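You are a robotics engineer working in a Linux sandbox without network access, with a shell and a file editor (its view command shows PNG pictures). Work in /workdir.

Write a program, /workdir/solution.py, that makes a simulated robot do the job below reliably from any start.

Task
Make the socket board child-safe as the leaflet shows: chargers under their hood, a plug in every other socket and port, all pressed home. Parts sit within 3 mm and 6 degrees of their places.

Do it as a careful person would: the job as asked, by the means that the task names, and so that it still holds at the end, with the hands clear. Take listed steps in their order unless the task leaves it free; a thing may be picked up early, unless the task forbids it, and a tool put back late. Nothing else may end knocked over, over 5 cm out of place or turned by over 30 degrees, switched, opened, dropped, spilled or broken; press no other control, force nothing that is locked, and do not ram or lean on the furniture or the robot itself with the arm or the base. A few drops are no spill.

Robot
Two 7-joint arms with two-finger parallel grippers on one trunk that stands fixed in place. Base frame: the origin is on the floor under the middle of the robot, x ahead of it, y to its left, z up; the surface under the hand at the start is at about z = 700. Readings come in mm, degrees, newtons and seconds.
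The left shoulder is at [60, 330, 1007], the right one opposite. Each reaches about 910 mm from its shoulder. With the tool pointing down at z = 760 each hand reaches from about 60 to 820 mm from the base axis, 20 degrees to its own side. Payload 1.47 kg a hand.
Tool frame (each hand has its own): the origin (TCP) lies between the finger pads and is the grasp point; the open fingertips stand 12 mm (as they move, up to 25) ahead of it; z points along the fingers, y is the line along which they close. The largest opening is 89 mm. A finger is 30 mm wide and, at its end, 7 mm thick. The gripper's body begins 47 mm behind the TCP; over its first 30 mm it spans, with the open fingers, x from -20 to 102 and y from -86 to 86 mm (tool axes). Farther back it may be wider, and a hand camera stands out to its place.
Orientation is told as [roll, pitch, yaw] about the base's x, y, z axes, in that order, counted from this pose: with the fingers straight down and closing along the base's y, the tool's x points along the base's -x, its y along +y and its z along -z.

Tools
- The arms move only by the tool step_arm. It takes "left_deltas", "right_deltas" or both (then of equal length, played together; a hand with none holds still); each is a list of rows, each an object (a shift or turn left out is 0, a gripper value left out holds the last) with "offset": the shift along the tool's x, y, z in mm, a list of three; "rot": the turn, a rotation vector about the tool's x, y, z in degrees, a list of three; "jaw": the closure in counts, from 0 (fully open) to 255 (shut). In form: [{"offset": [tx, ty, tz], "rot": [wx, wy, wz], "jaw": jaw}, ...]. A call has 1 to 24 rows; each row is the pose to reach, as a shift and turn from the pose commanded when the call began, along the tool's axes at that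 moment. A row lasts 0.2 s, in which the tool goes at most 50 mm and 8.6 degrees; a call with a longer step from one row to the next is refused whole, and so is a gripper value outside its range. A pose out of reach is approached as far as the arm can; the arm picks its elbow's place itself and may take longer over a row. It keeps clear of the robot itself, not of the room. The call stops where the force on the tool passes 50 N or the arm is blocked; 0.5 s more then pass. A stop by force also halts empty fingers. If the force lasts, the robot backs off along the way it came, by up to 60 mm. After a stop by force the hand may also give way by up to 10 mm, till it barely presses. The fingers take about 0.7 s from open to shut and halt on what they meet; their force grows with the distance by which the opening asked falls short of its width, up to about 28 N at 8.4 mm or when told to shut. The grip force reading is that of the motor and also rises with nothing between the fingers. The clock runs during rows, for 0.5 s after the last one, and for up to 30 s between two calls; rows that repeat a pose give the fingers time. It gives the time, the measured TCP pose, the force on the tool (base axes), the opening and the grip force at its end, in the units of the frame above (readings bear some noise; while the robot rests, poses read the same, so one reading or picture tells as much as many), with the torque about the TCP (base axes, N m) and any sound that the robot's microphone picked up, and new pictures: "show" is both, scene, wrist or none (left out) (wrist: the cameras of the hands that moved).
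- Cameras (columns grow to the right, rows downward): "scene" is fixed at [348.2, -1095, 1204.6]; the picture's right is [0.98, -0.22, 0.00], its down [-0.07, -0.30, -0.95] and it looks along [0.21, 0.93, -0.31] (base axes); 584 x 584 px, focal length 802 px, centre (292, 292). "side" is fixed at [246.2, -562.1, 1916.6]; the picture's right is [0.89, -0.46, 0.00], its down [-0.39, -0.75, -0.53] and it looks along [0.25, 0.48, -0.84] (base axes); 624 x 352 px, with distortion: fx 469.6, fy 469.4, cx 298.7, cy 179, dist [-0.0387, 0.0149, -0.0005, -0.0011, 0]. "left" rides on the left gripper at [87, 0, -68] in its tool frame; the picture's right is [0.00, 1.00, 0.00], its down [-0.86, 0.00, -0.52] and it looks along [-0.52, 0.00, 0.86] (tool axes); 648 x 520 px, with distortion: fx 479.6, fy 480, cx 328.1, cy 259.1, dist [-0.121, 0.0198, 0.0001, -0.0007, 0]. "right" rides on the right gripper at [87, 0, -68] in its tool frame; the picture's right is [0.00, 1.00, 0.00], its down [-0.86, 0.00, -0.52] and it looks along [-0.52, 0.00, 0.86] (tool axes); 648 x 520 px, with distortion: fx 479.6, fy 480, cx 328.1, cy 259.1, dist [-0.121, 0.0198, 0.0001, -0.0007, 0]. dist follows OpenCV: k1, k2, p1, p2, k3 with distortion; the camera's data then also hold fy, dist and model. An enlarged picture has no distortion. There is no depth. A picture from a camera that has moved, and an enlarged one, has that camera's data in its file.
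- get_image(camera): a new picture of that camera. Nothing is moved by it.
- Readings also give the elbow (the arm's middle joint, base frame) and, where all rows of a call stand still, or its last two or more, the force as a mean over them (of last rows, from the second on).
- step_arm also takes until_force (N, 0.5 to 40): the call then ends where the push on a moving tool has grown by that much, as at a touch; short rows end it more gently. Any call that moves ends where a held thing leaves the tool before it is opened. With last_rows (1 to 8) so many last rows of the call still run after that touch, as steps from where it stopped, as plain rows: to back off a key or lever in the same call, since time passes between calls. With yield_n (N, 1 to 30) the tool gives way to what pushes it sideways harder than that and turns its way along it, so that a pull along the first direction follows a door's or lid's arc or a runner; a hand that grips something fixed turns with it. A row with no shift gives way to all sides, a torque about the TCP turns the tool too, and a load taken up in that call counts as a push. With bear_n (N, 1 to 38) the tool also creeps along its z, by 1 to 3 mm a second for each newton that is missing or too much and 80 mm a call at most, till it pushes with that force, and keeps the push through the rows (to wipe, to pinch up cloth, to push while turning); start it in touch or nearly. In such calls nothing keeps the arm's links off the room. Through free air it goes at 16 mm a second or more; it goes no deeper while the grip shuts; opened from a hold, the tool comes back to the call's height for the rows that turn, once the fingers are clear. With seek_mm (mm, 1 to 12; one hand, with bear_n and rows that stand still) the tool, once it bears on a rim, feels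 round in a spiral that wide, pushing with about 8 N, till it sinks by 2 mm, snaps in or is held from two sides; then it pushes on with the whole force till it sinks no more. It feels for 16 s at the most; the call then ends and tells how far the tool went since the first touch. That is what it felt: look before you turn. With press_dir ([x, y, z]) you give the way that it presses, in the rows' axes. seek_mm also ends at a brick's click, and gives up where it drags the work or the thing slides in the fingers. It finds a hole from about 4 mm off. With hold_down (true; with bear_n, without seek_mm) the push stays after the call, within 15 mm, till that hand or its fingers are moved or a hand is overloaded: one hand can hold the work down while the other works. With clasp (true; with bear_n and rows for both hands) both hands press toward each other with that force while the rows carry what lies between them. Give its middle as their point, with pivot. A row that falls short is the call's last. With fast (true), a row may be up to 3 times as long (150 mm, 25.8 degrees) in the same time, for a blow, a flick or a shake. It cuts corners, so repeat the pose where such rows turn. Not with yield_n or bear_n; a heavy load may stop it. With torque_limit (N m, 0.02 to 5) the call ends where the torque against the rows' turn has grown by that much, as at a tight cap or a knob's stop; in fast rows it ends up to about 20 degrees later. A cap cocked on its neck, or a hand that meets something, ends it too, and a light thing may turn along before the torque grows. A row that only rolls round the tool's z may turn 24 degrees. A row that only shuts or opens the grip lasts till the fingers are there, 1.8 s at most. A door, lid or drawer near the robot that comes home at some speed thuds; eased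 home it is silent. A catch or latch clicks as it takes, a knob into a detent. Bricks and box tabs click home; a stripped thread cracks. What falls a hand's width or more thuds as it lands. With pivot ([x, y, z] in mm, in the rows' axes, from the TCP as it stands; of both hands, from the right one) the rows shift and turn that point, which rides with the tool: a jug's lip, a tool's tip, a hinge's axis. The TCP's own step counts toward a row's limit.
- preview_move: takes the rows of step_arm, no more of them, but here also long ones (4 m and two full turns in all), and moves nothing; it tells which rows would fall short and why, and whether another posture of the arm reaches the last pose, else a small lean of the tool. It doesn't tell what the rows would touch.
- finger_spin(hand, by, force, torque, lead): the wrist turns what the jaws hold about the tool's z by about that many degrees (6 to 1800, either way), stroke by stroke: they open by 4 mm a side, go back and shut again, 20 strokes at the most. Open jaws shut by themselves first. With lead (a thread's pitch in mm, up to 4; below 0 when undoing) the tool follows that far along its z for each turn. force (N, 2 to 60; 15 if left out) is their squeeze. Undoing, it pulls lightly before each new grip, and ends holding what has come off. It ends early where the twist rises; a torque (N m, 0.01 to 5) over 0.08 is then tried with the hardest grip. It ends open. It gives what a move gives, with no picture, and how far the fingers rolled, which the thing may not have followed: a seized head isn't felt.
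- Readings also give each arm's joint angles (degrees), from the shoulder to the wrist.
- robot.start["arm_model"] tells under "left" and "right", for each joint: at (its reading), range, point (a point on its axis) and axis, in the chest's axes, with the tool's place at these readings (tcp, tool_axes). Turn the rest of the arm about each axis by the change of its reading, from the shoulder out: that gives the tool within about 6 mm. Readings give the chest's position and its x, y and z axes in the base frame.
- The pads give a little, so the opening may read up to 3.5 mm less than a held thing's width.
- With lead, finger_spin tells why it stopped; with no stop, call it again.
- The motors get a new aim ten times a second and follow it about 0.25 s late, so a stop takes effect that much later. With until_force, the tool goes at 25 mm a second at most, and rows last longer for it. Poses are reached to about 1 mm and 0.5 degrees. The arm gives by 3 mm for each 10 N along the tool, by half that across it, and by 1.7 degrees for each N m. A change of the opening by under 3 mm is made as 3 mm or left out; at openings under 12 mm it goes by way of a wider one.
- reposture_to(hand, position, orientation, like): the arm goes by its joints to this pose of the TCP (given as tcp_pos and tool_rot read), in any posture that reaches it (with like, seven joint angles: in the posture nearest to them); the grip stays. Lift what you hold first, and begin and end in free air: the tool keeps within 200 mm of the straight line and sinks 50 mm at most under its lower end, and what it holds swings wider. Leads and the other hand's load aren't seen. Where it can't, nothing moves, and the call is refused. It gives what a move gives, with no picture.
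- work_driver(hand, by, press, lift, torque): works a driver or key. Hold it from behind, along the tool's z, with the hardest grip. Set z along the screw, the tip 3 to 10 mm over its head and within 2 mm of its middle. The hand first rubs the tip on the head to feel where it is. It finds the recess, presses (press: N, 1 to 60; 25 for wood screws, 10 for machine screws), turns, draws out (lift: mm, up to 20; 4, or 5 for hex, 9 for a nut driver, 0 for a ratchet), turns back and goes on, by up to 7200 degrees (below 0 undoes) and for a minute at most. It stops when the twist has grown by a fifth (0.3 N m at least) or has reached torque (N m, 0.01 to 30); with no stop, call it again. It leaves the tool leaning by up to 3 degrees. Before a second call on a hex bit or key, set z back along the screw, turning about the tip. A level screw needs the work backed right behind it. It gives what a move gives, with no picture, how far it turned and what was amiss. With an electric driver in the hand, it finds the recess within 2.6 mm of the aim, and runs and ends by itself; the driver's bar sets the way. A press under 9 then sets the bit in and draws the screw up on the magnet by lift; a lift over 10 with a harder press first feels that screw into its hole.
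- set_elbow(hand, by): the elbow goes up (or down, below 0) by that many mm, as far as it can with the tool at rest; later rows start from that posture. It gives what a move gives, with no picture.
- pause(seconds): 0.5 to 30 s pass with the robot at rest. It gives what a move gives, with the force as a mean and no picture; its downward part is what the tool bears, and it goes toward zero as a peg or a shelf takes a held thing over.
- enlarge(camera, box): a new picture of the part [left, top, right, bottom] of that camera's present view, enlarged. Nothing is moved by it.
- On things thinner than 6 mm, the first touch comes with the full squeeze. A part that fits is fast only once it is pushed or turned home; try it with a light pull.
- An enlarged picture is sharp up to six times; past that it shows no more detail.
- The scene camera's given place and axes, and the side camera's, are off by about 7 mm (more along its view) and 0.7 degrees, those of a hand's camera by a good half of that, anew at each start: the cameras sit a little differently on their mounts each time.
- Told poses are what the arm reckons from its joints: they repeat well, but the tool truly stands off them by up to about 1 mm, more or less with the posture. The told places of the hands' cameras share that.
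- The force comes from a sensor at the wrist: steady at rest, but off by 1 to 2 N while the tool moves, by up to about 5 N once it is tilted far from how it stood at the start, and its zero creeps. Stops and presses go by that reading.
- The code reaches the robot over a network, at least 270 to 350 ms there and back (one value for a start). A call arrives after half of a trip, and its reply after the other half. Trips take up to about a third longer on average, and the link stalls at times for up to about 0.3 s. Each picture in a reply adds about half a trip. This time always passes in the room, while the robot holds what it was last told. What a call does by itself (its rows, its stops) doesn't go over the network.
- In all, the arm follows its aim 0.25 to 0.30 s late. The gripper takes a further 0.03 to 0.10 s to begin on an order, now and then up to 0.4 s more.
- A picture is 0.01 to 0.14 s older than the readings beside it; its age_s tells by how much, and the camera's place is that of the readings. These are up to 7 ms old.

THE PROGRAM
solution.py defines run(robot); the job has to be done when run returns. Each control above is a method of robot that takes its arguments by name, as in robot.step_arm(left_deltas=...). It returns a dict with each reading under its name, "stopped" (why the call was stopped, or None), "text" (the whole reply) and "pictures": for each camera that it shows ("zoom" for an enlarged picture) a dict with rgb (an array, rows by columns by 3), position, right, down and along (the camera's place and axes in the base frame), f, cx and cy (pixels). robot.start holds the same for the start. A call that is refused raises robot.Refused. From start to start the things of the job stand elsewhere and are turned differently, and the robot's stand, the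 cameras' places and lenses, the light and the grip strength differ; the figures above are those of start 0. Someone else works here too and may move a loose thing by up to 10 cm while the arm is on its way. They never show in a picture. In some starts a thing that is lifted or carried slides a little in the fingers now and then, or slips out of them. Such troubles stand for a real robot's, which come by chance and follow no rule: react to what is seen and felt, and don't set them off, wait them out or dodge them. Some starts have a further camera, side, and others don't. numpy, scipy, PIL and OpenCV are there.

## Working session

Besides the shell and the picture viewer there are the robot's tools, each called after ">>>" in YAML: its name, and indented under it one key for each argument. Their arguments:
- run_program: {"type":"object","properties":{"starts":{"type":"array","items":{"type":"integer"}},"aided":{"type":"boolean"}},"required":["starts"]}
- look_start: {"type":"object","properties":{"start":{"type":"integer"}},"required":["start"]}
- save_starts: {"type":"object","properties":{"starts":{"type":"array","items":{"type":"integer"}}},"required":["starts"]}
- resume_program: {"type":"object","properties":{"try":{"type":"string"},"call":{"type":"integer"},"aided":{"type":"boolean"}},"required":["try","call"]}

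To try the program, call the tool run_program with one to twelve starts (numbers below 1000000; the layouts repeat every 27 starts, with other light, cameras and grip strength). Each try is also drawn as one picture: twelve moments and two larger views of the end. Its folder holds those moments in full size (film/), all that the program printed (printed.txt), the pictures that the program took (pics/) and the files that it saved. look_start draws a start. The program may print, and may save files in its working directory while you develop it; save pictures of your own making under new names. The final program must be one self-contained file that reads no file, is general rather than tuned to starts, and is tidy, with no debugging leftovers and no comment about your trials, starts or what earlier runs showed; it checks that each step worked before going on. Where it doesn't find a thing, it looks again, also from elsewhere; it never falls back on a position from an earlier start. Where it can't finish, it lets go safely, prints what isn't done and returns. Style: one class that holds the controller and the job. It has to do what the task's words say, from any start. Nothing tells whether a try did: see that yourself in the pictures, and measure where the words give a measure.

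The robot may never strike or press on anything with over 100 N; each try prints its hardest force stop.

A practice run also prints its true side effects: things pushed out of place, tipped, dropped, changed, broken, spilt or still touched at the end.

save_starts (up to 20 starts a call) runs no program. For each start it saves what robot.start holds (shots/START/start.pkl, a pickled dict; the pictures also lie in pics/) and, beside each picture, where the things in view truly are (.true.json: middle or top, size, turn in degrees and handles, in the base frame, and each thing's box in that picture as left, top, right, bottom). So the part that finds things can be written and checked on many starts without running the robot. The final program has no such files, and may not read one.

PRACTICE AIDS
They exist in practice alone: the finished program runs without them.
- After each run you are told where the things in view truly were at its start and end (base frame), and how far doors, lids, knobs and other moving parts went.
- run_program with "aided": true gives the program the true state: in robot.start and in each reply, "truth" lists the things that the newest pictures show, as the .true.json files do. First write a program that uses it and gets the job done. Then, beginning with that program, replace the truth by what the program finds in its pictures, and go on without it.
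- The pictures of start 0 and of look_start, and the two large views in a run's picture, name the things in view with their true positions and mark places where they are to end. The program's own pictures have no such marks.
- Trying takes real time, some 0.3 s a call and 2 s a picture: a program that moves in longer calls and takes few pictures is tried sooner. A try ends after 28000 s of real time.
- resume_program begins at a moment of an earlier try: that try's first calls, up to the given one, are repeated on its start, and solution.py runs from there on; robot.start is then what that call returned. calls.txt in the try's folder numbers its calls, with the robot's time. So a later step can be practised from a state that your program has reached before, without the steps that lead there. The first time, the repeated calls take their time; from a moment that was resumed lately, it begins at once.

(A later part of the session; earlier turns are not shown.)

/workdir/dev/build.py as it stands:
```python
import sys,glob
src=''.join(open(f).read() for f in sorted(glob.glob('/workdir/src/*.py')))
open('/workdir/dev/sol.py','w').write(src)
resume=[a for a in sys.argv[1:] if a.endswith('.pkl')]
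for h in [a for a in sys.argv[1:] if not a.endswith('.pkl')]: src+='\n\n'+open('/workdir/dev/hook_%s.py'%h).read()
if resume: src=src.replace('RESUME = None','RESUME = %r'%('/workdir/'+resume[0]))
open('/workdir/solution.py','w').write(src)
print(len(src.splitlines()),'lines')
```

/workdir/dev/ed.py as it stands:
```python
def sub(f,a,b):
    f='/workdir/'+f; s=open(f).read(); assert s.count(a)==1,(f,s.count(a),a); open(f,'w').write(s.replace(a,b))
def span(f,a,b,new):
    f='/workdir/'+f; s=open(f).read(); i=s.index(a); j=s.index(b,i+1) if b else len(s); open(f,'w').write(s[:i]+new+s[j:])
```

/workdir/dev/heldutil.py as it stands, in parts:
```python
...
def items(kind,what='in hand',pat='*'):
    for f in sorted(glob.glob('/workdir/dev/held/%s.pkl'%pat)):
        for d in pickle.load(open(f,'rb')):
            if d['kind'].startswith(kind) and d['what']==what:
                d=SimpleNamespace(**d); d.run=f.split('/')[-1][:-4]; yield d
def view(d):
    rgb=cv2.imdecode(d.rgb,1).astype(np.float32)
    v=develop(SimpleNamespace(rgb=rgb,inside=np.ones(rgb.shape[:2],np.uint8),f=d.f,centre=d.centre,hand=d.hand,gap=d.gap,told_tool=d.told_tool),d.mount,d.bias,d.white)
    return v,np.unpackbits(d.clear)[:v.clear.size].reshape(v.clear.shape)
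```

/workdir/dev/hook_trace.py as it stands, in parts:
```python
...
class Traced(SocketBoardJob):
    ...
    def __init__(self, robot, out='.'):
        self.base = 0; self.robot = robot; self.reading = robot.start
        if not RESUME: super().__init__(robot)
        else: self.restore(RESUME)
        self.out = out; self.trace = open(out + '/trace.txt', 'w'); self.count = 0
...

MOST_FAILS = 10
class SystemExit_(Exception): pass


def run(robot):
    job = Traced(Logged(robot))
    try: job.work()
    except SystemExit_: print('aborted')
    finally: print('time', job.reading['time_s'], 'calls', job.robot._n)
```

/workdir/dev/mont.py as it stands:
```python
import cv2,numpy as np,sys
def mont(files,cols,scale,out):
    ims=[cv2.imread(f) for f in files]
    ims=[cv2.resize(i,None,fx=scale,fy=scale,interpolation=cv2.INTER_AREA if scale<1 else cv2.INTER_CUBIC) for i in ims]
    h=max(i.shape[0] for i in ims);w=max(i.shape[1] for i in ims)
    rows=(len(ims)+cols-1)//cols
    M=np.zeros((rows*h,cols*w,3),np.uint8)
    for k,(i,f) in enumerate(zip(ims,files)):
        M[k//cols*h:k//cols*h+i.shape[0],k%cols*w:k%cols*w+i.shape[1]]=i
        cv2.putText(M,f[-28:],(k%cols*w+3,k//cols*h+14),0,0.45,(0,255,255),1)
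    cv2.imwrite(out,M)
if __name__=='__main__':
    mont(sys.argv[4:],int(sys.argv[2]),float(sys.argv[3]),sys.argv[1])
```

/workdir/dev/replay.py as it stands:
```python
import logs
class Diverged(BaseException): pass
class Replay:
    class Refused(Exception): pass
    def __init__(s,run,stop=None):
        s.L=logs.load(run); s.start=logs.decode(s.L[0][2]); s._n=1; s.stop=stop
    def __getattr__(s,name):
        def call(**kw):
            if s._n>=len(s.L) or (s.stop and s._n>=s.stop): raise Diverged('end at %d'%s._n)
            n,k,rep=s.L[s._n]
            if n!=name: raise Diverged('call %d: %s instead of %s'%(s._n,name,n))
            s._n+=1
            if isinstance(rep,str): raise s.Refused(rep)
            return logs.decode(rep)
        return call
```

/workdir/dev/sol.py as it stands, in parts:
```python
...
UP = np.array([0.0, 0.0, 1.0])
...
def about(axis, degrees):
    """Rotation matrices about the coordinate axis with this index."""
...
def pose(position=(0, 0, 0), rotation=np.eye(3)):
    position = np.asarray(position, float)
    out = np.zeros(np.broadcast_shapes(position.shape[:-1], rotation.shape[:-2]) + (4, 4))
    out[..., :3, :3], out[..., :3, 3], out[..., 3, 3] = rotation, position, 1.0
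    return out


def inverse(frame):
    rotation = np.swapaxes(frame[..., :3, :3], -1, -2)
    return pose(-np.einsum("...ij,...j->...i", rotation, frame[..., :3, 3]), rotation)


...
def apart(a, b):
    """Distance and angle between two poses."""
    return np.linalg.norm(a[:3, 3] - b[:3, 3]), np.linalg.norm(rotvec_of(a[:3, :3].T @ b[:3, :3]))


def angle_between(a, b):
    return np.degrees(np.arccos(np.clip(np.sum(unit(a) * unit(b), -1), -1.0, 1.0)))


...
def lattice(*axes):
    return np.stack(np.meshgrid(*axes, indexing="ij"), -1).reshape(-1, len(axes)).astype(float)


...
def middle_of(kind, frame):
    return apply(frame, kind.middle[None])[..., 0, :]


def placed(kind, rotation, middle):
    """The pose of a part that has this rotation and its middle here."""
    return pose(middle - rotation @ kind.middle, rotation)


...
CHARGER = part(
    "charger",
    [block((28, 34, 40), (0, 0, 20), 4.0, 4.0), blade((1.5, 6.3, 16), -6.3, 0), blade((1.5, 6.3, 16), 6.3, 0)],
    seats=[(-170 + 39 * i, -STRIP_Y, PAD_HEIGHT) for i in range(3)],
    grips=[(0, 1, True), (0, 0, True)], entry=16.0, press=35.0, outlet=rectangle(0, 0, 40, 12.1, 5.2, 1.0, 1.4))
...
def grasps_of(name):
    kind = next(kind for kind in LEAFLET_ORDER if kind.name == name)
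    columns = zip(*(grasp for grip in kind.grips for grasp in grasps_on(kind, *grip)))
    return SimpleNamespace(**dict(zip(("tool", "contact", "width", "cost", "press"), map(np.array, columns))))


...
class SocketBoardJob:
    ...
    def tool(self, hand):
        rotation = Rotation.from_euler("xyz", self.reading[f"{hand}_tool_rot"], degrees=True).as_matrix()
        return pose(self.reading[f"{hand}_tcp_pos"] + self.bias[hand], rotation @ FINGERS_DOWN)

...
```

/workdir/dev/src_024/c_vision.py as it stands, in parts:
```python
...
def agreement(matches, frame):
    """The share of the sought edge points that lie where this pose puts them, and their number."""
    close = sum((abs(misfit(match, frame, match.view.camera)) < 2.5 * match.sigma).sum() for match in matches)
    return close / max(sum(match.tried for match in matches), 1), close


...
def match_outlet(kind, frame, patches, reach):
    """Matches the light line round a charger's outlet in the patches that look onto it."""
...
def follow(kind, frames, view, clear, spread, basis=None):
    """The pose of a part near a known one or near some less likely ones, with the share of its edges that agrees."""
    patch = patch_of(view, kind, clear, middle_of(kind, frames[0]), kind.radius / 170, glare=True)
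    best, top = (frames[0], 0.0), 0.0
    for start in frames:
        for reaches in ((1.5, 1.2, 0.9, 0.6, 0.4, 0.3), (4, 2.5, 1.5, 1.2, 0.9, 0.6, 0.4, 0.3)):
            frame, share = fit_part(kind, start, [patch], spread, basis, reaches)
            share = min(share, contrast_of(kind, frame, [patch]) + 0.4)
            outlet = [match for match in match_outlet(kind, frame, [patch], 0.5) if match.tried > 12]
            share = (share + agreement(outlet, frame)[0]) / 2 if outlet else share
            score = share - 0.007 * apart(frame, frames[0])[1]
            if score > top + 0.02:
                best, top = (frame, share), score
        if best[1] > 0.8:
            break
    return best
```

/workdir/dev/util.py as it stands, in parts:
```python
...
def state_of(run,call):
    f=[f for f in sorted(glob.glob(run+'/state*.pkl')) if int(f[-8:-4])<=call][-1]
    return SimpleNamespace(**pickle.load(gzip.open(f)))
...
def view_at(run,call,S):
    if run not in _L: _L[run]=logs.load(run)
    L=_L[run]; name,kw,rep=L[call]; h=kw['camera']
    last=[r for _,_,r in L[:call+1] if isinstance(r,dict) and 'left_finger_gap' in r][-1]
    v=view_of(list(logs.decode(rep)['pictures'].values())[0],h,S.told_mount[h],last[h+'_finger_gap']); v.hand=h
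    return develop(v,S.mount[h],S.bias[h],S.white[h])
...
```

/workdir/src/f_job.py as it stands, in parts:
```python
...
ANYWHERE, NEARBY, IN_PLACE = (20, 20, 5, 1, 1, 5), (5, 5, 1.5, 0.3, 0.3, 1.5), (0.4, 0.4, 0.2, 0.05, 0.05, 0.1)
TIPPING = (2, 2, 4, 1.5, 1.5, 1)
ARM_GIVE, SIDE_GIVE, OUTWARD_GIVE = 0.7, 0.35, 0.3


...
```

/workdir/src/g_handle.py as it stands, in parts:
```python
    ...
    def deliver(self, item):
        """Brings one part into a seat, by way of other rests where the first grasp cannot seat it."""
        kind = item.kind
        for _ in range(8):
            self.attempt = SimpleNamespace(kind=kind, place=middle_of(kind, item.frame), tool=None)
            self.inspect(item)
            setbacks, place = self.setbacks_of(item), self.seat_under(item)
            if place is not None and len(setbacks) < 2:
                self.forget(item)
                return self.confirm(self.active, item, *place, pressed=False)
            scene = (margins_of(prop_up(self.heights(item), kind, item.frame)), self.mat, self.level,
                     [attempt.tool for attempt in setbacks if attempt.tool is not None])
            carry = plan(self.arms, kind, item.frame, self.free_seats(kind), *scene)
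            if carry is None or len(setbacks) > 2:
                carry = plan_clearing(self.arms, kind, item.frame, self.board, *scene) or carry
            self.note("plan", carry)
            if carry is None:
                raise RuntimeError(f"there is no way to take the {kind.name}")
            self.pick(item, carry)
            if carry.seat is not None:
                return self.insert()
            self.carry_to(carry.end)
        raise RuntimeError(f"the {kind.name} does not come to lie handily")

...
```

```bash
cd /workdir/dev && python - <<'E'
from ed import *
sub('src/g_handle.py','''            if carry is None or len(setbacks) > 2:
''','''            far = min(np.linalg.norm(arm.shoulder - item.frame[:3, 3]) for arm in self.arms.values()) > FAR_OFF
            if carry is None or len(setbacks) > 2 or far and carry.cost > 22:
''')
sub('src/f_job.py','TIPPING = (2, 2, 4, 1.5, 1.5, 1)\n','TIPPING = (2, 2, 4, 1.5, 1.5, 1)\nFAR_OFF = 890.0\n')
E
python build.py log trace runs/024_start37/state0296.pkl; cat sm.py tr.sh
```

```text
2179 lines
# one line per delivered part
import sys,re,glob
for run in sys.argv[1:]:
  for d in sorted(glob.glob('/workdir/runs/%s*'%run)):
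    print('#',d.split('/')[-1]); cur=None; out=[]
    for l in open(d+'/trace.txt'):
        m=re.match(r'\[(\d+) (\d+)\] (.*)',l.strip())
        if not m: continue
        c,t,x=m.groups(); g=lambda p:re.search(p,x)[1]
        if x.startswith('==='): out.append('\n%s %s'%(c,x[12:17].strip()))
        elif x.startswith('listed'):
            n=re.findall(r"\('(\w)(\w)",x); out.append('L%s'%''.join(str(sum(a+b==k for a,b in n)) for k in('th','tw','po','ch','ho')))
        elif x.startswith('inspect'): out.append('i%s/t%s'%(g(r'share (\S+)')[-3:],g(r'tilt (\S+)')))
        elif x.startswith('plan None'): out.append('NOPLAN')
        elif x.startswith('plan'): out.append('%s:w%s,p%s%s>%s'%(x[5].upper(),g(r' w (\d+)'),g(r'pitch (\S+)'),'' if g(r'skew (\S+)')=='0' else ',sk'+g(r'skew (\S+)'),g(r'seat (\S+)')[0]))
        elif x.startswith('before'):
            if float(g(r'share (\S+)'))<0.7: out.append('b'+g(r'share (\S+)'))
        elif x.startswith('in hand'):
            mv,rt=[eval(a) for a in re.findall(r'\[[^\]]*\]',x)[1:3]]; s=float(g(r'share (\S+)'))
            if s<0.7 or max(map(abs,mv))>2.5 or max(map(abs,rt))>3: out.append('h%s(%.0f,%.0f|%.0f)@%s'%(g(r'share (\S+)')[-3:],mv[0],mv[2],rt[1],c))
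        elif x.startswith('seated'): out.append('S%.1f/%s'%(eval(re.findall(r'\[[^\]]*\]',x)[1])[2],g(r'share (\S+)')[-3:]))
        elif x.startswith('bear'):
            pass
        elif x.startswith('STOP'):
            if 'sank' in x or 'felt' in x: out.append('seek')
            elif 'as was asked' not in x: out.append('STOP@%s(%s)'%(c,x[28:70]))
        elif x.startswith('SETBACK'): out.append('!!@%s %s!!'%(c,x[8:]))
        elif x.startswith('NO ROUTE'): out.append('NOROUTE@'+c)
        elif x.startswith('HEARD'): out.append('snap' if x=='HEARD snap' else x+'@'+c)
        elif x.startswith('tilt'): out.append('T%.0f'%eval(re.findall(r'\[[^\]]*\]',x)[0])[1])
        elif x.startswith('board lost'): out.append('bl')
        elif x.startswith('final'): out.append(x)
    print(' '.join(out))
#!/bin/bash
# tr.sh RUN FROM TO [all]: the trace between two calls
f=$(ls -d /workdir/runs/$1*)/trace.txt
awk -F'[][ ]' -v a=${2:-0} -v b=${3:-99999} '$2>=a && $2<=b' $f | if [ -z "$4" ]; then grep -v "bear\|\] board [0-9]\|engage\|line up"; else cat; fi | cut -c1-${W:-170}
```

>>> resume_program:
  try: "024_start37"
  call: 296

```text
start 37: the program ran to its end; ended at 1432 s after 541 calls; force stops 0; side effects: none; picture: runs/025_start37/film.png
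truly, at the start (base frame, mm): socket board middle [663.0, -70.0, 740.0], turned -90.0 degrees; wall charger middle [536.0, 305.0, 747.0], turned -90.0 degrees; wall charger middle [600.0, 305.0, 747.0], turned -90.0 degrees; wall charger middle [664.0, 305.0, 747.0], turned -90.0 degrees; three-pin safety plug middle [706.0, 393.0, 717.0], turned 62.0 degrees; three-pin safety plug middle [764.0, 278.0, 732.0], turned 25.0 degrees; three-pin safety plug middle [884.0, 181.0, 732.0], turned -165.0 degrees; three-pin safety plug middle [816.0, 55.0, 732.0], turned -4.0 degrees; three-pin safety plug middle [706.0, 208.0, 735.0], turned 168.0 degrees; three-pin safety plug middle [853.0, 265.0, 732.0], turned -170.0 degrees; two-pin safety plug middle [550.0, -345.0, 735.0], turned -90.0 degrees; two-pin safety plug middle [605.0, -345.0, 735.0], turned -90.0 degrees; two-pin safety plug middle [660.0, -345.0, 735.0], turned -90.0 degrees; port plug middle [541.0, -420.0, 738.0], turned -90.0 degrees; port plug middle [587.0, -420.0, 738.0], turned -90.0 degrees; port plug middle [633.0, -420.0, 738.0], turned -90.0 degrees
truly, at the end (base frame, mm): socket board middle [657.0, -65.0, 740.0], turned -90.0 degrees; wall charger middle [600.0, 66.0, 777.0], turned -89.0 degrees; wall charger middle [600.0, 27.0, 777.0], turned -90.0 degrees; wall charger middle [600.0, 105.0, 777.0], turned -90.0 degrees; three-pin safety plug middle [688.0, 95.0, 757.0], turned -90.0 degrees; three-pin safety plug middle [689.0, -17.0, 757.0], turned -90.0 degrees; three-pin safety plug middle [689.0, -129.0, 757.0], turned -90.0 degrees; three-pin safety plug middle [689.0, -73.0, 757.0], turned -90.0 degrees; three-pin safety plug middle [688.0, 39.0, 757.0], turned -90.0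 degrees; three-pin safety plug middle [689.0, -185.0, 757.0], turned -90.0 degrees; two-pin safety plug middle [601.0, -109.0, 757.0], turned -90.0 degrees; two-pin safety plug middle [601.0, -67.0, 758.0], turned 90.0 degrees; two-pin safety plug middle [600.0, -25.0, 758.0], turned -90.0 degrees; port plug middle [601.0, -243.0, 760.0], turned -90.0 degrees; port plug middle [601.0, -183.0, 760.0], turned -89.0 degrees; port plug middle [601.0, -213.0, 760.0], turned -89.0 degrees
Setback: the charger does not go in.
All parts are seated.
time 1431.6 calls 542
```

```bash
cd /workdir/dev && python sm.py 025; python build.py log trace runs/024_start40/state0673.pkl
```

```text
# 025_start37

0 three i.87/t61 L:w39,p115>R i.93/t60 L:w12,p75>N i.96/t59 R:w12,p15>5 snap S0.1/.00 
84 two-p i.85/t0 R:w12,p0>2 snap S0.0/.90 
115 two-p i.90/t0 R:w12,p0>1 snap S0.9/.00 
149 two-p i.91/t1 R:w12,p0>0 snap S0.6/.00 
182 port i.88/t5 R:w13,p0>3 snap S-1.2/.00 
212 port i.86/t5 R:w13,p0>1 snap S-1.0/.00 
242 port i.86/t5 R:w18,p0>2 h.00(1,-1|4)@255 h.67(-1,3|-1)@259 bl bl snap S-0.2/.90 
275 port i.82/t2 R:w18,p0>0 snap S-0.7/.00 
306 charg i.80/t0 L:w28,p0>1 h.00(0,4|0)@324 snap S-1.2/.98 
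338 charg i.82/t1 L:w34,p0>2 h.83(1,4|-2)@355 snap S-0.7/.96 
371 charg i.82/t3 L:w34,p0>0 h.61(-4,-1|24)@384 h.75(2,3|2)@440 !!@440 the charger does not go in!! L00011 
467 charg i.84/t0 L:w34,p0>0 snap S0.3/.89 
503 hood i.84/t90 R:w44,p30>0 h.90(1,4|-16)@524 snap S0.9/.96
2179 lines
```

>>> resume_program:
  try: "024_start40"
  call: 673

```text
start 40: the program ran to its end; ended at 1367 s after 159 calls; force stops 0; side effects: none; picture: runs/026_start40/film.png
truly, at the start (base frame, mm): socket board middle [544.0, -148.0, 739.0], turned 164.0 degrees; wall charger middle [536.0, 305.0, 747.0], turned -90.0 degrees; wall charger middle [600.0, 305.0, 747.0], turned -90.0 degrees; wall charger middle [664.0, 305.0, 747.0], turned -90.0 degrees; three-pin safety plug middle [615.0, 71.0, 732.0], turned -156.0 degrees; three-pin safety plug middle [774.0, 161.0, 731.0], turned -148.0 degrees; three-pin safety plug middle [748.0, 328.0, 732.0], turned -43.0 degrees; three-pin safety plug middle [562.0, 397.0, 717.0], turned 151.0 degrees; three-pin safety plug middle [732.0, 86.0, 732.0], turned 51.0 degrees; three-pin safety plug middle [825.0, 294.0, 732.0], turned -115.0 degrees; two-pin safety plug middle [550.0, -345.0, 735.0], turned -90.0 degrees; two-pin safety plug middle [605.0, -345.0, 735.0], turned -90.0 degrees; two-pin safety plug middle [660.0, -345.0, 735.0], turned -90.0 degrees; port plug middle [541.0, -420.0, 738.0], turned -90.0 degrees; port plug middle [587.0, -420.0, 738.0], turned -90.0 degrees; port plug middle [633.0, -420.0, 738.0], turned -90.0 degrees
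truly, at the end (base frame, mm): socket board middle [539.0, -150.0, 739.0], turned 165.0 degrees; wall charger middle [642.0, -120.0, 777.0], turned -16.0 degrees; wall charger middle [717.0, -141.0, 777.0], turned 165.0 degrees; wall charger middle [680.0, -131.0, 777.0], turned 165.0 degrees; three-pin safety plug middle [685.0, -223.0, 757.0], turned 165.0 degrees; three-pin safety plug middle [631.0, -208.0, 756.0], turned 165.0 degrees; three-pin safety plug middle [415.0, -149.0, 754.0], turned 165.0 degrees; three-pin safety plug middle [523.0, -179.0, 755.0], turned 165.0 degrees; three-pin safety plug middle [469.0, -164.0, 755.0], turned 165.0 degrees; three-pin safety plug middle [577.0, -193.0, 756.0], turned 165.0 degrees; two-pin safety plug middle [592.0, -107.0, 757.0], turned -15.0 degrees; two-pin safety plug middle [552.0, -95.0, 756.0], turned -16.0 degrees; two-pin safety plug middle [511.0, -84.0, 756.0], turned -15.0 degrees; port plug middle [469.0, -73.0, 758.0], turned -15.0 degrees; port plug middle [411.0, -57.0, 757.0], turned -16.0 degrees; port plug middle [440.0, -65.0, 758.0], turned 165.0 degrees
Setback: the hood has slipped out of the fingers.
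All parts are seated.
time 1366.4 calls 160
```

```bash
cd /workdir/dev && python sm.py 026; ./tr.sh 026 0 200 | cut -c1-200; echo; ./tr.sh 025 371 445 all | grep -v "\] board [0-9]" | cut -c1-190 | head -70
```

```text
# 026_start40

0 hood i.93/t90 R:w3,p125>R i.91/t89 L:w56,p90>N i.78/t90 R:w44,p30>0 NOROUTE@64 STOP@65( hand): the held thing left the tool; the ) !!@69 the hood has slipped out of the fingers!! L00001 
90 hood i.97/t90 R:w56,p90>N i.94/t90 R:w44,p38>0 seek snap S2.4/.80 S-0.4/.97
[0 1072] === deliver hood [ 827. -413.  742.]
[11 1088] inspect hood [827.5, -412.7, 741.3] tilt 90 yaw 82 share 0.93
[11 1088] plan right w 3.0 skew 0 seat R cost 3.6 pitch 125 end [641.1, 44.0, 741.4] tilt 90 tooltilt 35
[14 1096] before the grasp hood [827.4, -412.5, 741.7] tilt 90 yaw 82 share 1.00
[23 1117] straighten right [ 62.  39. -32. 113. -34.  10.  80.]
[29 1126] inspect hood [671.9, 39.7, 741.7] tilt 89 yaw 82 share 0.91
[29 1126] plan left w 56.6 skew 0 seat None cost 11.0 pitch 90 end [701.1, 39.7, 740.7] tilt 90 tooltilt 0
[32 1132] before the grasp hood [671.9, 40.2, 741.5] tilt 90 yaw 82 share 1.00
[36 1140] in hand hood [671.7, 39.9, 779.4] tilt 90 yaw 82 share 1.00 moved [0.5, -0.4, 1.2] [0.2, 0.3, 0.0]
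[41 1149] in hand hood [672.7, 40.1, 764.9] tilt 90 yaw -90 share 0.88 moved [0.6, -0.0, -0.7] [0.1, -0.8, 0.1]
[53 1166] inspect hood [670.8, 40.2, 741.6] tilt 90 yaw -90 share 0.78
[53 1166] plan right w 44.0 skew 0 seat 0 cost 6.2 pitch 30 end [680.2, -132.0, 757.9] tilt 1 tooltilt 30
[55 1174] straighten left [ -47.   20.   64.  115.   14.   40. -154.]
[59 1183] before the grasp hood [670.1, 40.3, 740.7] tilt 90 yaw -90 share 0.99
[63 1190] in hand hood [670.4, 41.0, 780.7] tilt 90 yaw -90 share 1.00 moved [1.7, -0.4, 1.0] [-0.1, -0.2, 0.2]
[64 1190] NO ROUTE [ 62.  59. -11.  93.  77. -40. -29.] [ 2. 28. 10. 95. 31. 47. 96.]
[65 1194] STOP stopped in row 7 (right hand): the held thing left the tool; the commanded pose is now the measured one [-0.8 -1.3 -1.7]
[67 1199] straighten right [ 62.  59. -11.  93.  77. -40. -29.]
[69 1204] SETBACK the hood has slipped out of the fingers
[81 1222] straighten right [ 12.  12.  22.  82. -25.  60.  40.]
[90 1232] listed [('hood', [718, -29, 742])]
[90 1232] === deliver hood [718. -29. 742.]
[97 1246] inspect hood [718.5, -29.0, 741.9] tilt 90 yaw 147 share 0.97
[97 1246] plan right w 56.6 skew 0 seat None cost 11.2 pitch 90 end [659.2, 40.0, 740.7] tilt 90 tooltilt 23
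[98 1254] straighten left [ 52.  21. -15. 102. -28.  42. 154.]
[101 1259] before the grasp hood [718.3, -28.7, 741.5] tilt 90 yaw 147 share 0.97
[105 1266] in hand hood [718.8, -29.3, 780.6] tilt 89 yaw 147 share 0.96 moved [-0.1, -0.5, 0.6] [0.3, -0.4, 0.2]
[109 1274] in hand hood [630.3, 39.5, 762.6] tilt 91 yaw -90 share 1.00 moved [0.1, -0.0, 0.1] [-0.4, -0.3, -0.2]
[125 1301] inspect hood [631.0, 38.5, 741.5] tilt 90 yaw -90 share 0.94
[125 1301] plan right w 44.0 skew 0 seat 0 cost 7.7 pitch 38 end [680.9, -131.1, 760.1] tilt 1 tooltilt 38
[128 1309] before the grasp hood [630.2, 39.4, 741.2] tilt 90 yaw -90 share 0.98
[132 1316] in hand hood [630.5, 39.8, 781.2] tilt 90 yaw -90 share 0.96 moved [0.7, -0.2, 1.6] [0.2, 0.2, 0.0]
[137 1324] in hand hood [677.8, -132.4, 852.7] tilt 1 yaw 164 share 0.98 moved [0.6, -0.4, 0.2] [0.0, -1.4, 0.5]
[141 1330] in hand hood [680.0, -131.5, 799.7] tilt 2 yaw 165 share 0.80 moved [-0.3, 0.0, 0.2] [-0.0, 0.9, -0.1]
[148 1349] HEARD snap
[154 1357] seated hood [680.3, -132.2, 789.2] tilt 0 yaw 165 share 0.80 [-0.36, -0.03, 2.43]
[158 1361] seated hood [680.1, -131.8, 787.3] tilt 1 yaw 165 share 0.97 [0.32, -0.17, -0.44]
[159 1366] straighten right [ 28.  18.   5.  90. -18.  62. -55.]

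[371 1098] seated charger [605.2, 27.5, 782.6] tilt 0 yaw 90 share 0.96 [0.22, -0.13, -0.73]
[371 1098] === deliver charger [664. 305. 753.]
[377 1107] inspect charger [663.9, 305.6, 753.4] tilt 3 yaw 90 share 0.82
[377 1107] plan left w 34.0 skew 0 seat 0 cost 0.5 pitch 0 end [605.7, 105.1, 763.6] tilt 0 tooltilt 0
[380 1111] before the grasp charger [664.1, 304.8, 752.7] tilt 4 yaw 90 share 0.76
[384 1118] in hand charger [663.4, 305.0, 794.4] tilt 21 yaw 90 share 0.61 moved [-3.5, -0.2, -1.1] [0.2, 24.1, -0.1]
[390 1128] in hand charger [605.0, 103.7, 824.3] tilt 1 yaw -91 share 0.87 moved [-0.4, -0.2, -0.0] [-0.2, 1.3, 0.0]
[393 1132] in hand charger [604.9, 103.5, 805.3] tilt 0 yaw -90 share 0.89 moved [0.6, 0.3, -0.4] [-0.1, -0.1, 0.0]
[393 1132] line up 0.6 0.5
[394 1136] STOP stopped in row 8 (left hand): the force on the tool changed by as much as was asked; the commanded pose now lies on the row's line, as far along as the to
[395 1138] bear 5.6 [-0.0, -0.3, 0.7] [-1.1, -0.6, 7.3] None
[395 1138] engage [-0.2, 1.4, 0.8] [-1.1, -0.6, 7.3]
[396 1139] bear -4.4 [0.3, -0.0, 0.4] [-0.7, -0.1, 2.8] None
[397 1157] engage [-2.5, 5.6, -2.0] [-0.6, 5.1, 4.7]
[398 1158] bear -2.6 [-0.7, -0.5, 0.3] [0.0, 3.4, 1.4] None
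[400 1160] in hand charger [604.6, 99.8, 813.2] tilt 2 yaw -90 share 0.88 moved [0.1, 0.1, 0.2] [-0.0, -1.6, -0.1]
[403 1162] in hand charger [604.4, 102.7, 804.7] tilt 1 yaw -90 share 0.92 moved [0.1, -0.0, 0.3] [0.0, -1.0, -0.3]
[403 1162] line up 4.0 1.3
[406 1165] in hand charger [608.3, 102.5, 805.3] tilt 0 yaw -91 share 0.88 moved [-0.3, -0.1, 0.2] [0.1, -0.4, 0.1]
[406 1165] line up 1.2 0.4
[408 1170] bear 4.8 [-0.2, 0.6, -0.0] [-2.4, -0.3, 9.8] None
[408 1170] engage [0.5, 0.6, -3.0] [-2.4, -0.3, 9.8]
[409 1172] bear -6.2 [0.3, -0.0, -0.1] [1.0, -1.2, 0.3] None
[410 1190] engage [1.7, 0.2, -2.9] [2.4, -6.0, 9.0]
[411 1191] bear 5.6 [0.4, 0.4, -0.1] [0.1, -4.8, 16.0] None
[412 1193] bear 5.6 [0.2, 0.2, 0.4] [-2.9, -1.7, 25.1] None
[413 1195] bear 5.6 [0.0, 0.1, 0.1] [-2.8, -1.7, 31.9] None
[414 1196] bear 4.3 [0.2, 0.5, -0.0] [-0.8, -1.6, 35.2] None
[415 1198] bear -12.0 [0.0, 0.4, 0.0] [3.0, -3.2, 18.5] None
[416 1200] bear -12.0 [-0.5, -0.4, -0.0] [3.7, -1.1, 3.7] None
[418 1202] in hand charger [605.9, 102.8, 807.1] tilt 1 yaw -91 share 0.91 moved [-0.7, -0.1, -0.7] [-0.2, 0.2, 0.1]
[421 1204] in hand charger [608.4, 103.9, 808.5] tilt 1 yaw -90 share 0.90 moved [-0.0, -0.1, 0.0] [-0.1, 0.3, 0.1]
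[421 1204] line up 5.3 0.5
[424 1206] in hand charger [604.4, 104.0, 805.1] tilt 0 yaw -90 share 0.90 moved [0.1, 0.0, -0.1] [-0.0, -0.1, 0.1]
[424 1206] line up 0.7 0.3
[426 1212] bear 4.6 [0.1, -0.1, 0.0] [-1.2, 0.1, 8.6] None
[426 1212] engage [0.3, 0.6, -2.4] [-1.2, 0.1, 8.6]
[427 1214] bear -5.3 [0.0, 0.4, 0.0] [-0.2, -0.1, 2.8] None
[428 1231] engage [1.3, -0.0, -2.6] [3.2, -6.9, 7.9]
[429 1233] bear 5.6 [0.7, 0.7, -0.7] [1.7, -4.6, 15.6] None
[430 1235] bear 5.6 [0.0, 0.4, 0.5] [-1.9, -1.5, 25.1] None
[431 1236] bear 5.6 [0.2, 0.2, 0.0] [-1.8, -1.6, 31.1] None
[432 1238] bear 4.8 [0.2, -0.0, 0.1] [-0.7, -1.9, 34.9] None
[433 1240] bear 2.2 [0.3, 0.4, 0.1] [-0.8, -1.9, 34.8] None
[434 1242] bear 2.2 [-0.3, 0.5, -0.2] [1.7, -2.6, 34.5] None
[435 1243] bear 2.4 [0.1, 0.2, -0.2] [1.9, -1.3, 35.1] None
[436 1245] bear -12.0 [0.1, -0.2, -0.2] [3.5, -1.3, 20.1] None
[437 1247] bear -12.0 [-0.4, -0.6, 0.0] [3.3, -0.8, 5.1] None
[438 1249] bear -2.9 [-0.7, -0.7, -0.0] [2.8, 0.1, 2.1] None
[440 1251] in hand charger [604.2, 104.8, 808.1] tilt 2 yaw -91 share 0.75 moved [2.1, -0.0, 2.7] [-0.0, 2.2, -0.0]
[440 1251] SETBACK the charger does not go in
```

```bash
cd /workdir/dev && cat show.py; python show.py ../runs/025_start37 380 384 390 393 403 406 424 440
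```

```text
import sys,glob
from mont import mont
run=sys.argv[1]; files=[]
for n in sys.argv[2:]: files+=sorted(glob.glob('%s/v%04d*.jpg'%(run,int(n))))
cols=min(4,len(files)); mont(files,cols,0.7 if cols>2 else 1,'/workdir/dev/m1.png')
```

View /workdir/dev/m1.png

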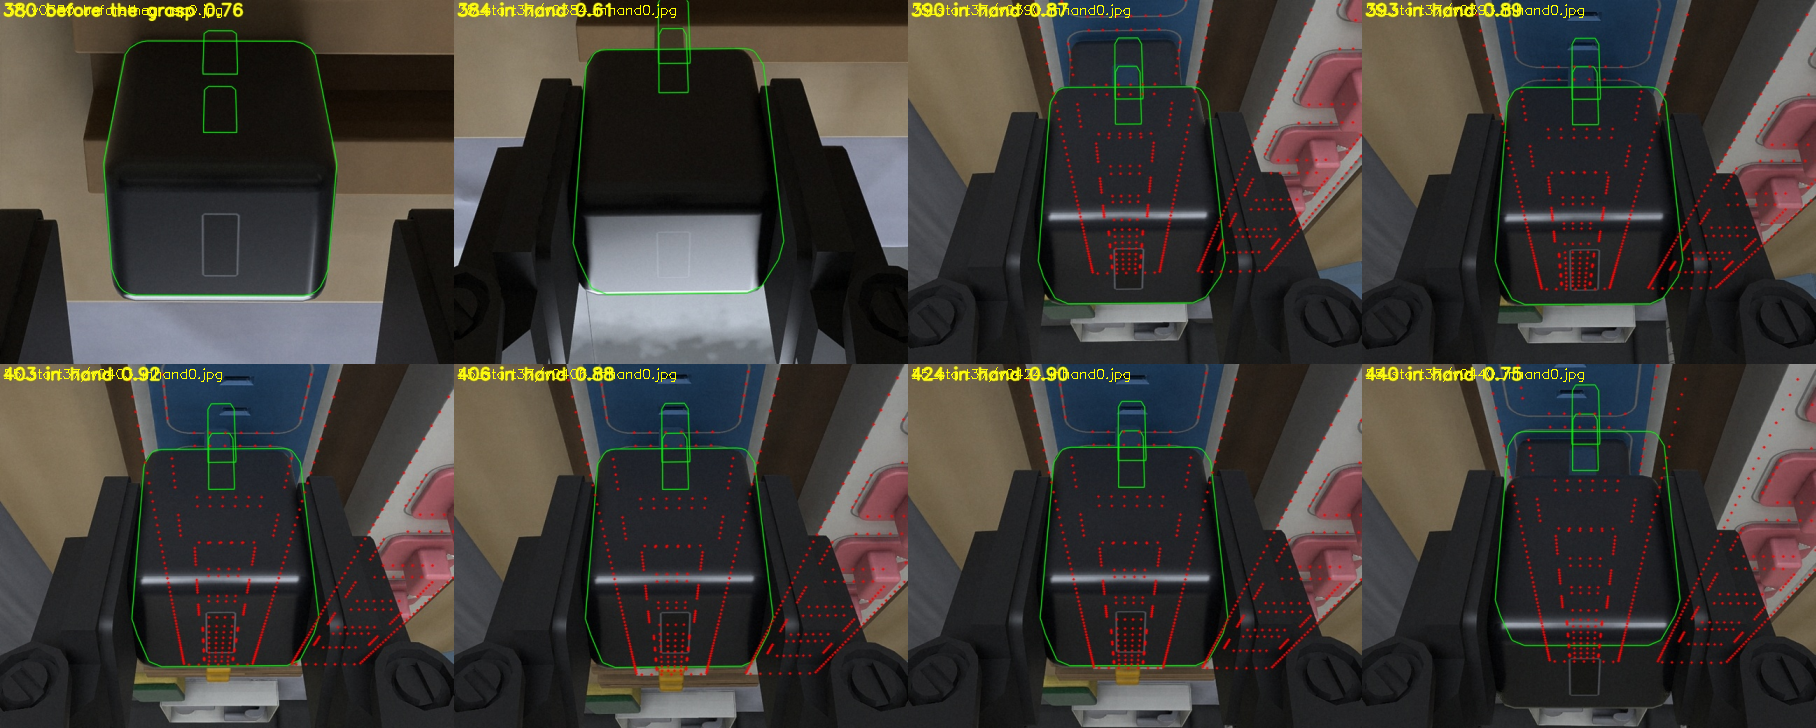

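```bash
cd /workdir/dev && cat collect_held.py heldutil.py; for t in t20 t21 t22 t23 t24; do echo "--- $t"; head -30 $t.py | cut -c1-200; done; ls held | wc -l; du -sh held ../runs; df -h /workdir | tail -1
```

```text
import sys,pickle,os; sys.path.insert(0,'/workdir/dev')
RUN=sys.argv[1]
src=open(RUN+'/solution.py').read().split('import pickle, time as _time')[0]
exec(src)
from replay import *
out=[]
class J(SocketBoardJob):
    def keep(s,what,kind,view,expected,**k):
        out.append(dict(what=what,kind=kind.name,call=s.robot._n-1,rgb=cv2.imencode('.png',np.uint8(np.clip(view.rgb,0,255)))[1],f=view.f,centre=view.centre,hand=view.hand,gap=view.gap,told_tool=view.told_tool,
            mount=s.mount[view.hand],bias=s.bias[view.hand],white=s.white[view.hand],expected=expected,board=s.board,**k))
    def note(s,what,*a):
        if what=='in hand':
            kind,frame,share,views=a; h=s.held; h.count=getattr(h,'count',0)+1
            if h.count==1: h.first=h.frame
            s.keep(what,kind,views[0],views[0].tool@h.frame,found=frame,share=share,contact=h.contact,count=h.count,first=h.first,width=h.width,
                   clear=np.packbits(views[0].clear if kind is CHARGER else s.clear_for(views[0],kind)))
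        if what=='before the grasp':
            kind,frame,share,views=a; item=s.cur
            s.keep(what,kind,views[0],item.frame,found=frame,share=share,clear=np.packbits(s.clear_for(views[0],kind,item)))
    def last_look(s,hand,item,b): s.cur=item; super().last_look(hand,item,b)
try: J(Replay(RUN)).work()
except Diverged as e: print(e)
pickle.dump(out,open('held/%s.pkl'%os.path.basename(RUN),'wb')); print(RUN,len(out))
from util import *
def items(kind,what='in hand',pat='*'):
    for f in sorted(glob.glob('/workdir/dev/held/%s.pkl'%pat)):
        for d in pickle.load(open(f,'rb')):
            if d['kind'].startswith(kind) and d['what']==what:
                d=SimpleNamespace(**d); d.run=f.split('/')[-1][:-4]; yield d
def view(d):
    rgb=cv2.imdecode(d.rgb,1).astype(np.float32)
    v=develop(SimpleNamespace(rgb=rgb,inside=np.ones(rgb.shape[:2],np.uint8),f=d.f,centre=d.centre,hand=d.hand,gap=d.gap,told_tool=d.told_tool),d.mount,d.bias,d.white)
    return v,np.unpackbits(d.clear)[:v.clear.size].reshape(v.clear.shape)
--- t20
# plans for parts lying in all ways at random places
from util import *
rng=np.random.default_rng(int(sys.argv[1])); N=int(sys.argv[2])
worlds=[('../runs/019_start0',49),('../runs/019_start3',52),('../runs/017_start11',100)]
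def world(kind):
    job=job_at(*worlds[rng.integers(len(worlds))]); i=LEAFLET_ORDER.index(kind)
    job.loose=[x for x in job.loose if LEAFLET_ORDER.index(x.kind)>i]
    job.seated={k.name:({n:s for n,s in enumerate(k.seats)} if j<=i else {}) for j,k in enumerate(LEAFLET_ORDER)}
    del job.seated[kind.name][rng.integers(len(kind.seats))]
    return job
for kind in LEAFLET_ORDER:
  if len(sys.argv)>3 and kind.name[:2] not in sys.argv[3:]: continue
  for w in kind.ways:
    if w.rock<9: continue
    res=[]; t=time.time()
    for n in range(N):
        job=world(kind); H=job.heights(); hm=cv2.dilate(H,disc(kind.radius+25))
        while True:
            p=np.array([rng.uniform(500,830),rng.uniform(-350,450),0]); z=heights_at(H,p)
            if heights_at(hm,p)<z+1 and z<job.level+1: break
        f=placed(kind,about(2,rng.uniform(0,360))@w.rotation,p+UP*(z+w.depth)); s=''
        for step in range(5):
            c=plan(job.arms,kind,f,job.free_seats(kind),margins_of(H),job.mat,job.level,[])
            if c is None: s+='X'; break
            if c.seat is None: c.end=shifted(c.end,UP*(job.level+0.5-apply(c.end,kind.points)[:,2].min()))
            s+='%s%d'%('>' if step else '',c.width) +('' if c.seat is not None else '(%d)'%angle_between(c.end[:3,2],UP))
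            if c.seat is not None: s+=':p%d,c%.0f'%(angle_between(c.grasp[:3,2],-UP),c.cost); break
            f=c.end
        res.append(s)
    print(kind.name[:5],np.round(w.rotation[2],1),'%.0fs'%(time.time()-t),'  '.join(res),flush=True)
--- t21
# clearing plans in tight spots
from util import *
job=job_at('../runs/019_start0',568); kind=PORT_PLUG; job.loose=[i for i in job.loose if i.kind is not kind]
H=job.heights(); m=margins_of(H)
for name,p in (('channel',(50,0,-29.5)),('channel',(-50,3,-29.5)),('wall',(60,-103,-41.5)),('rim',(60,-82,-29.5))):
  for yaw in (0,40,90):
    w=kind.ways[0]; f=job.board@placed(kind,about(2,yaw)@w.rotation,np.array(p)+UP*w.depth); t=time.time()
    c=plan(job.arms,kind,f,job.free_seats(kind),m,job.mat,job.level,[]); t1=time.time()
    r=plan_clearing(job.arms,kind,f,job.board,m,job.mat,job.level,[])
    print(name,yaw,c and '%.0f'%c.cost,'|',say_plan(kind,f,r),'%.1f %.1f'%(t1-t,time.time()-t1))
--- t22
from util import *
run='../runs/019_start3'; S=state_of(run,52); L=logs.load(run); import util; util._L[run]=L
calls=[c for c in range(10,52) if L[c][0]=='get_image']; print(calls); ims=[]
for c in [calls[i] for i in (3,4,5,6,10,11)]:
    v=view_at(run,c,S); im=bgr(v,1.9)
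    for z,col in ((-30,(0,255,0)),):
        P=box_edges([-215,-90,z],[217,112,z],12); dots(im,project(v,apply(S.board,P)),col,0.8)
        for y in(-16,16): dots(im,project(v,apply(S.board,lattice(np.arange(-199,200,12),[y],[z]))),(0,255,255),0.8)
    ims.append(label(im,str(c)))
tile(ims,3,0.8)
--- t23
from util import *
import util,re
run='../runs/020_start3'; S=state_of(run,299+932); k=CHARGER
ims=[]
for c,p,yaw in ((946,[779.0, 184.1, 790.5],-14),(950,[779.8, 82.2, 827.0],11),(991,None,0)):
    v=view_at(run,c,S)
    if p is None: f=v.tool@pose([0,0,0],about(1,45))@pose(rotation=FINGERS_DOWN); f=placed(k,f[:3,:3],np.array([627.6, 174.3, 769.0])); print(describe(k,f))
    else: f=placed(k,about(2,yaw),np.array(p))
    patch=patch_of(v,k,v.clear,middle_of(k,f),k.radius/170,True)
    f,s=fit_part(k,f,[patch],[3,3,3,3,3,3]); h=inverse(v.tool)@f
    print(c,'edges %.2f'%s,'middle in tool',middle_of(k,h),'y axis',h[:3,1],'gap',v.gap)
    # nominal: y axis along tool y, centred
    R=turn(swing(h[:3,1],np.sign(h[1,1])*np.array([0,1.,0])))@h[:3,:3]; m=middle_of(k,h)*[1,0,1]
    for dx in (0,-1.8,2):
      n=v.tool@placed(k,R,m+[dx,0,0]); basis=v.tool@pose(m)
      for reaches in ((1.5, 1.0, 0.6, 0.4, 0.3), (4, 2.5, 1.5, 0.8, 0.4, 0.3)):
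        g,s=fit_part(k,n,[patch],[3, 0.4, 3, 0.6, 5, 0.6],basis,reaches); o=match_outlet(k,g,[patch],0.5)
        print('   ',dx,'%.2f'%s,'outlet %.2f'%agreement(o,g)[0],middle_of(k,inverse(v.tool)@g))
--- t24
from heldutil import *
def variant(kind,i,size,centre,c,e):
    P=list(kind.pieces); P[i]=block(size,centre,c,e)
    return SimpleNamespace(**{**vars(kind),'pieces':P,'coloured':[p for p in P if not(kind.outlet and p.pin)]})
def ray_shift(kind,v,clear,start,ref,spread,basis):
    patch=patch_of(v,kind,clear,middle_of(kind,start),kind.radius/170,glare=True)
    f=start
    for _ in range(3): f,share=fit_part(kind,f,[patch],spread,basis,(0.9,0.6,0.4,0.3))
    m=match_outline(kind,f,patch,0.5); e=misfit(m,f,patch.camera)
    r=unit(middle_of(kind,ref)-v.camera[:3,3]); dm=middle_of(kind,f)-middle_of(kind,ref)
    return dm@r, np.linalg.norm(dm-(dm@r)*r), np.mean(np.minimum(abs(e),0.3))
if __name__=='__main__':
    name=sys.argv[1]; K=[k for k in LEAFLET_ORDER if k.name.startswith(name)][0]
    V={'now':K}
    if name=='port':
        for r in (2.5,3,3.5): V['r%.1f'%r]=variant(K,0,(13,18,15),(0,0,7.5),r,r)
    R={}
    for what in ('before the grasp','in hand'):
        for d in items(name,what):
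            if d.share<0.7: continue
            v,clear=view(d)
            for n,k in V.items():
                if what=='in hand':
                    if d.count>3: continue
                    R.setdefault((what,n,d.width),[]).append(ray_shift(k,v,clear,d.found,v.tool@d.first,[6,0.9,6,1,5,1],v.tool@pose(d.contact)))
                else: R.setdefault((what,n,0),[]).append(ray_shift(k,v,clear,d.found,d.expected,[6,6,6,1,1,2],None))
    for key,x in sorted(R.items()):
        x=np.array(x); print(name,key,len(x),'along med %.2f iqr %.2f..%.2f | across %.2f | resid %.3f'%(np.median(x[:,0]),*np.percentile(x[:,0],[25,75]),np.median(x[:,1]),x[:,2].mean()))
9
304M	held
5.9G	../runs
/dev/vda        252G  7.8G   74G  10% /
```

```bash
cd /workdir/dev && python - <<'E'
from ed import *
sub('src/c_vision.py','''            outlet = [match for match in match_outlet(kind, frame, [patch], 0.5) if match.tried > 12]
            share = (share + agreement(outlet, frame)[0]) / 2 if outlet else share
''','''            if kind.outlet:
                outlet = [match for match in match_outlet(kind, frame, [patch], 0.5) if match.tried > 12]
                share = (share + max(agreement(outlet, frame)[0], 0.35)) / 2
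''')
s=open('hook_trace.py').read()
s=s.replace('''MOST_FAILS = 10
''','''MOST_FAILS = 10
_follow = follow
def follow(kind, frames, view, clear, spread, basis=None):
    r = _follow(kind, frames, view, clear, spread, basis)
    with open('follows.pkl', 'ab') as f:
        pickle.dump(dict(kind=kind.name, bare=len(kind.coloured) < len(kind.pieces) and not kind.outlet, frames=np.array(frames), call=JOB[0].robot._n - 1, clear=np.packbits(clear), spread=spread, basis=basis, result=r,
                         mount=JOB[0].mount, bias=JOB[0].bias, white=JOB[0].white, told_mount=JOB[0].told_mount), f)
    return r
JOB = []
''').replace("self.base = 0; self.robot = robot;","JOB[:] = [self]; self.base = 0; self.robot = robot;")
open('hook_trace.py','w').write(s)
E
python build.py log trace; cat > t30.py <<'E'
from heldutil import *
import importlib.util
k=CHARGER
def meas(v,clear,hf,contact):
    basis=v.tool@pose(contact)
    g=[basis@pose([x,0,z],about(1,p))@pose(-contact)@hf for p,x,z in lattice([0,-12,12,-24,24],[0,-5,5],[0,5])]
    return follow(k,g,v,clear,[3,0.9,3,1,5,1],basis)
for d in items('charger'):
    v,clear=view(d); hf=inverse(v.tool)@d.expected; t=time.time()
    f,s=meas(v,clear,hf,d.contact); a=apart(f,d.found); e=apart(f,v.tool@d.first)
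    if a[0]>0.7 or a[1]>1.5 or s<0.72: print(d.run,d.call,d.count,'old %.2f new %.2f'%(d.share,s),'diff %.1f %.1f'%a,'from first %.1f %.1f'%e,'%.1fs'%(time.time()-t))
run='../runs/025_start37'; S=state_of(run,371+296)
G=grasps_of('charger'); 
v=view_at(run,384,S); hf=inverse(v.tool)@placed(k,about(2,90),np.array([664.1,304.8,792.7])); contact=middle_of(k,hf)*[1,0,1]
for c in (384,390,393,400,403,406,418,424,440):
    v=view_at(run,c,S); f,s=meas(v,v.clear,hf,contact); hf=inverse(v.tool)@f
    print(c,'%.2f'%s,middle_of(k,hf),'pitch %.1f'%angle_between(hf[:3,2],-UP))
E
python t30.py
```

```text
2188 lines
021_start7 549 1 old 0.71 new 0.71 diff 0.0 0.0 from first 1.7 3.6 1.5s
021_start7 582 1 old 0.71 new 0.71 diff 0.0 0.0 from first 3.4 1.9 1.5s
022_start28 630 1 old 0.70 new 0.70 diff 0.0 0.0 from first 2.2 1.2 1.5s
022_start31 650 1 old 0.54 new 0.54 diff 0.0 0.0 from first 0.7 0.5 1.8s
022_start33 679 4 old 0.70 new 0.70 diff 0.0 0.0 from first 2.4 0.9 1.5s
022_start35 715 1 old 0.57 new 0.57 diff 0.0 0.0 from first 1.3 0.3 1.5s
384 0.48 [-0.43 -1.17 19.53] pitch 4.1
390 0.96 [-0.17 -1.03 19.44] pitch 3.2
393 0.99 [-0.14 -1.12 19.41] pitch 3.2
400 0.99 [ 0.03 -1.16 19.24] pitch 3.2
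403 0.92 [-0.27 -1.08 19.6 ] pitch 3.5
406 1.00 [-0.11 -1.15 19.44] pitch 3.4
418 1.00 [-0.89 -1.13 18.93] pitch 3.3
424 0.99 [-0.75 -1.16 18.84] pitch 3.3
440 0.55 [-7.24 -0.84 16.97] pitch 2.9
```

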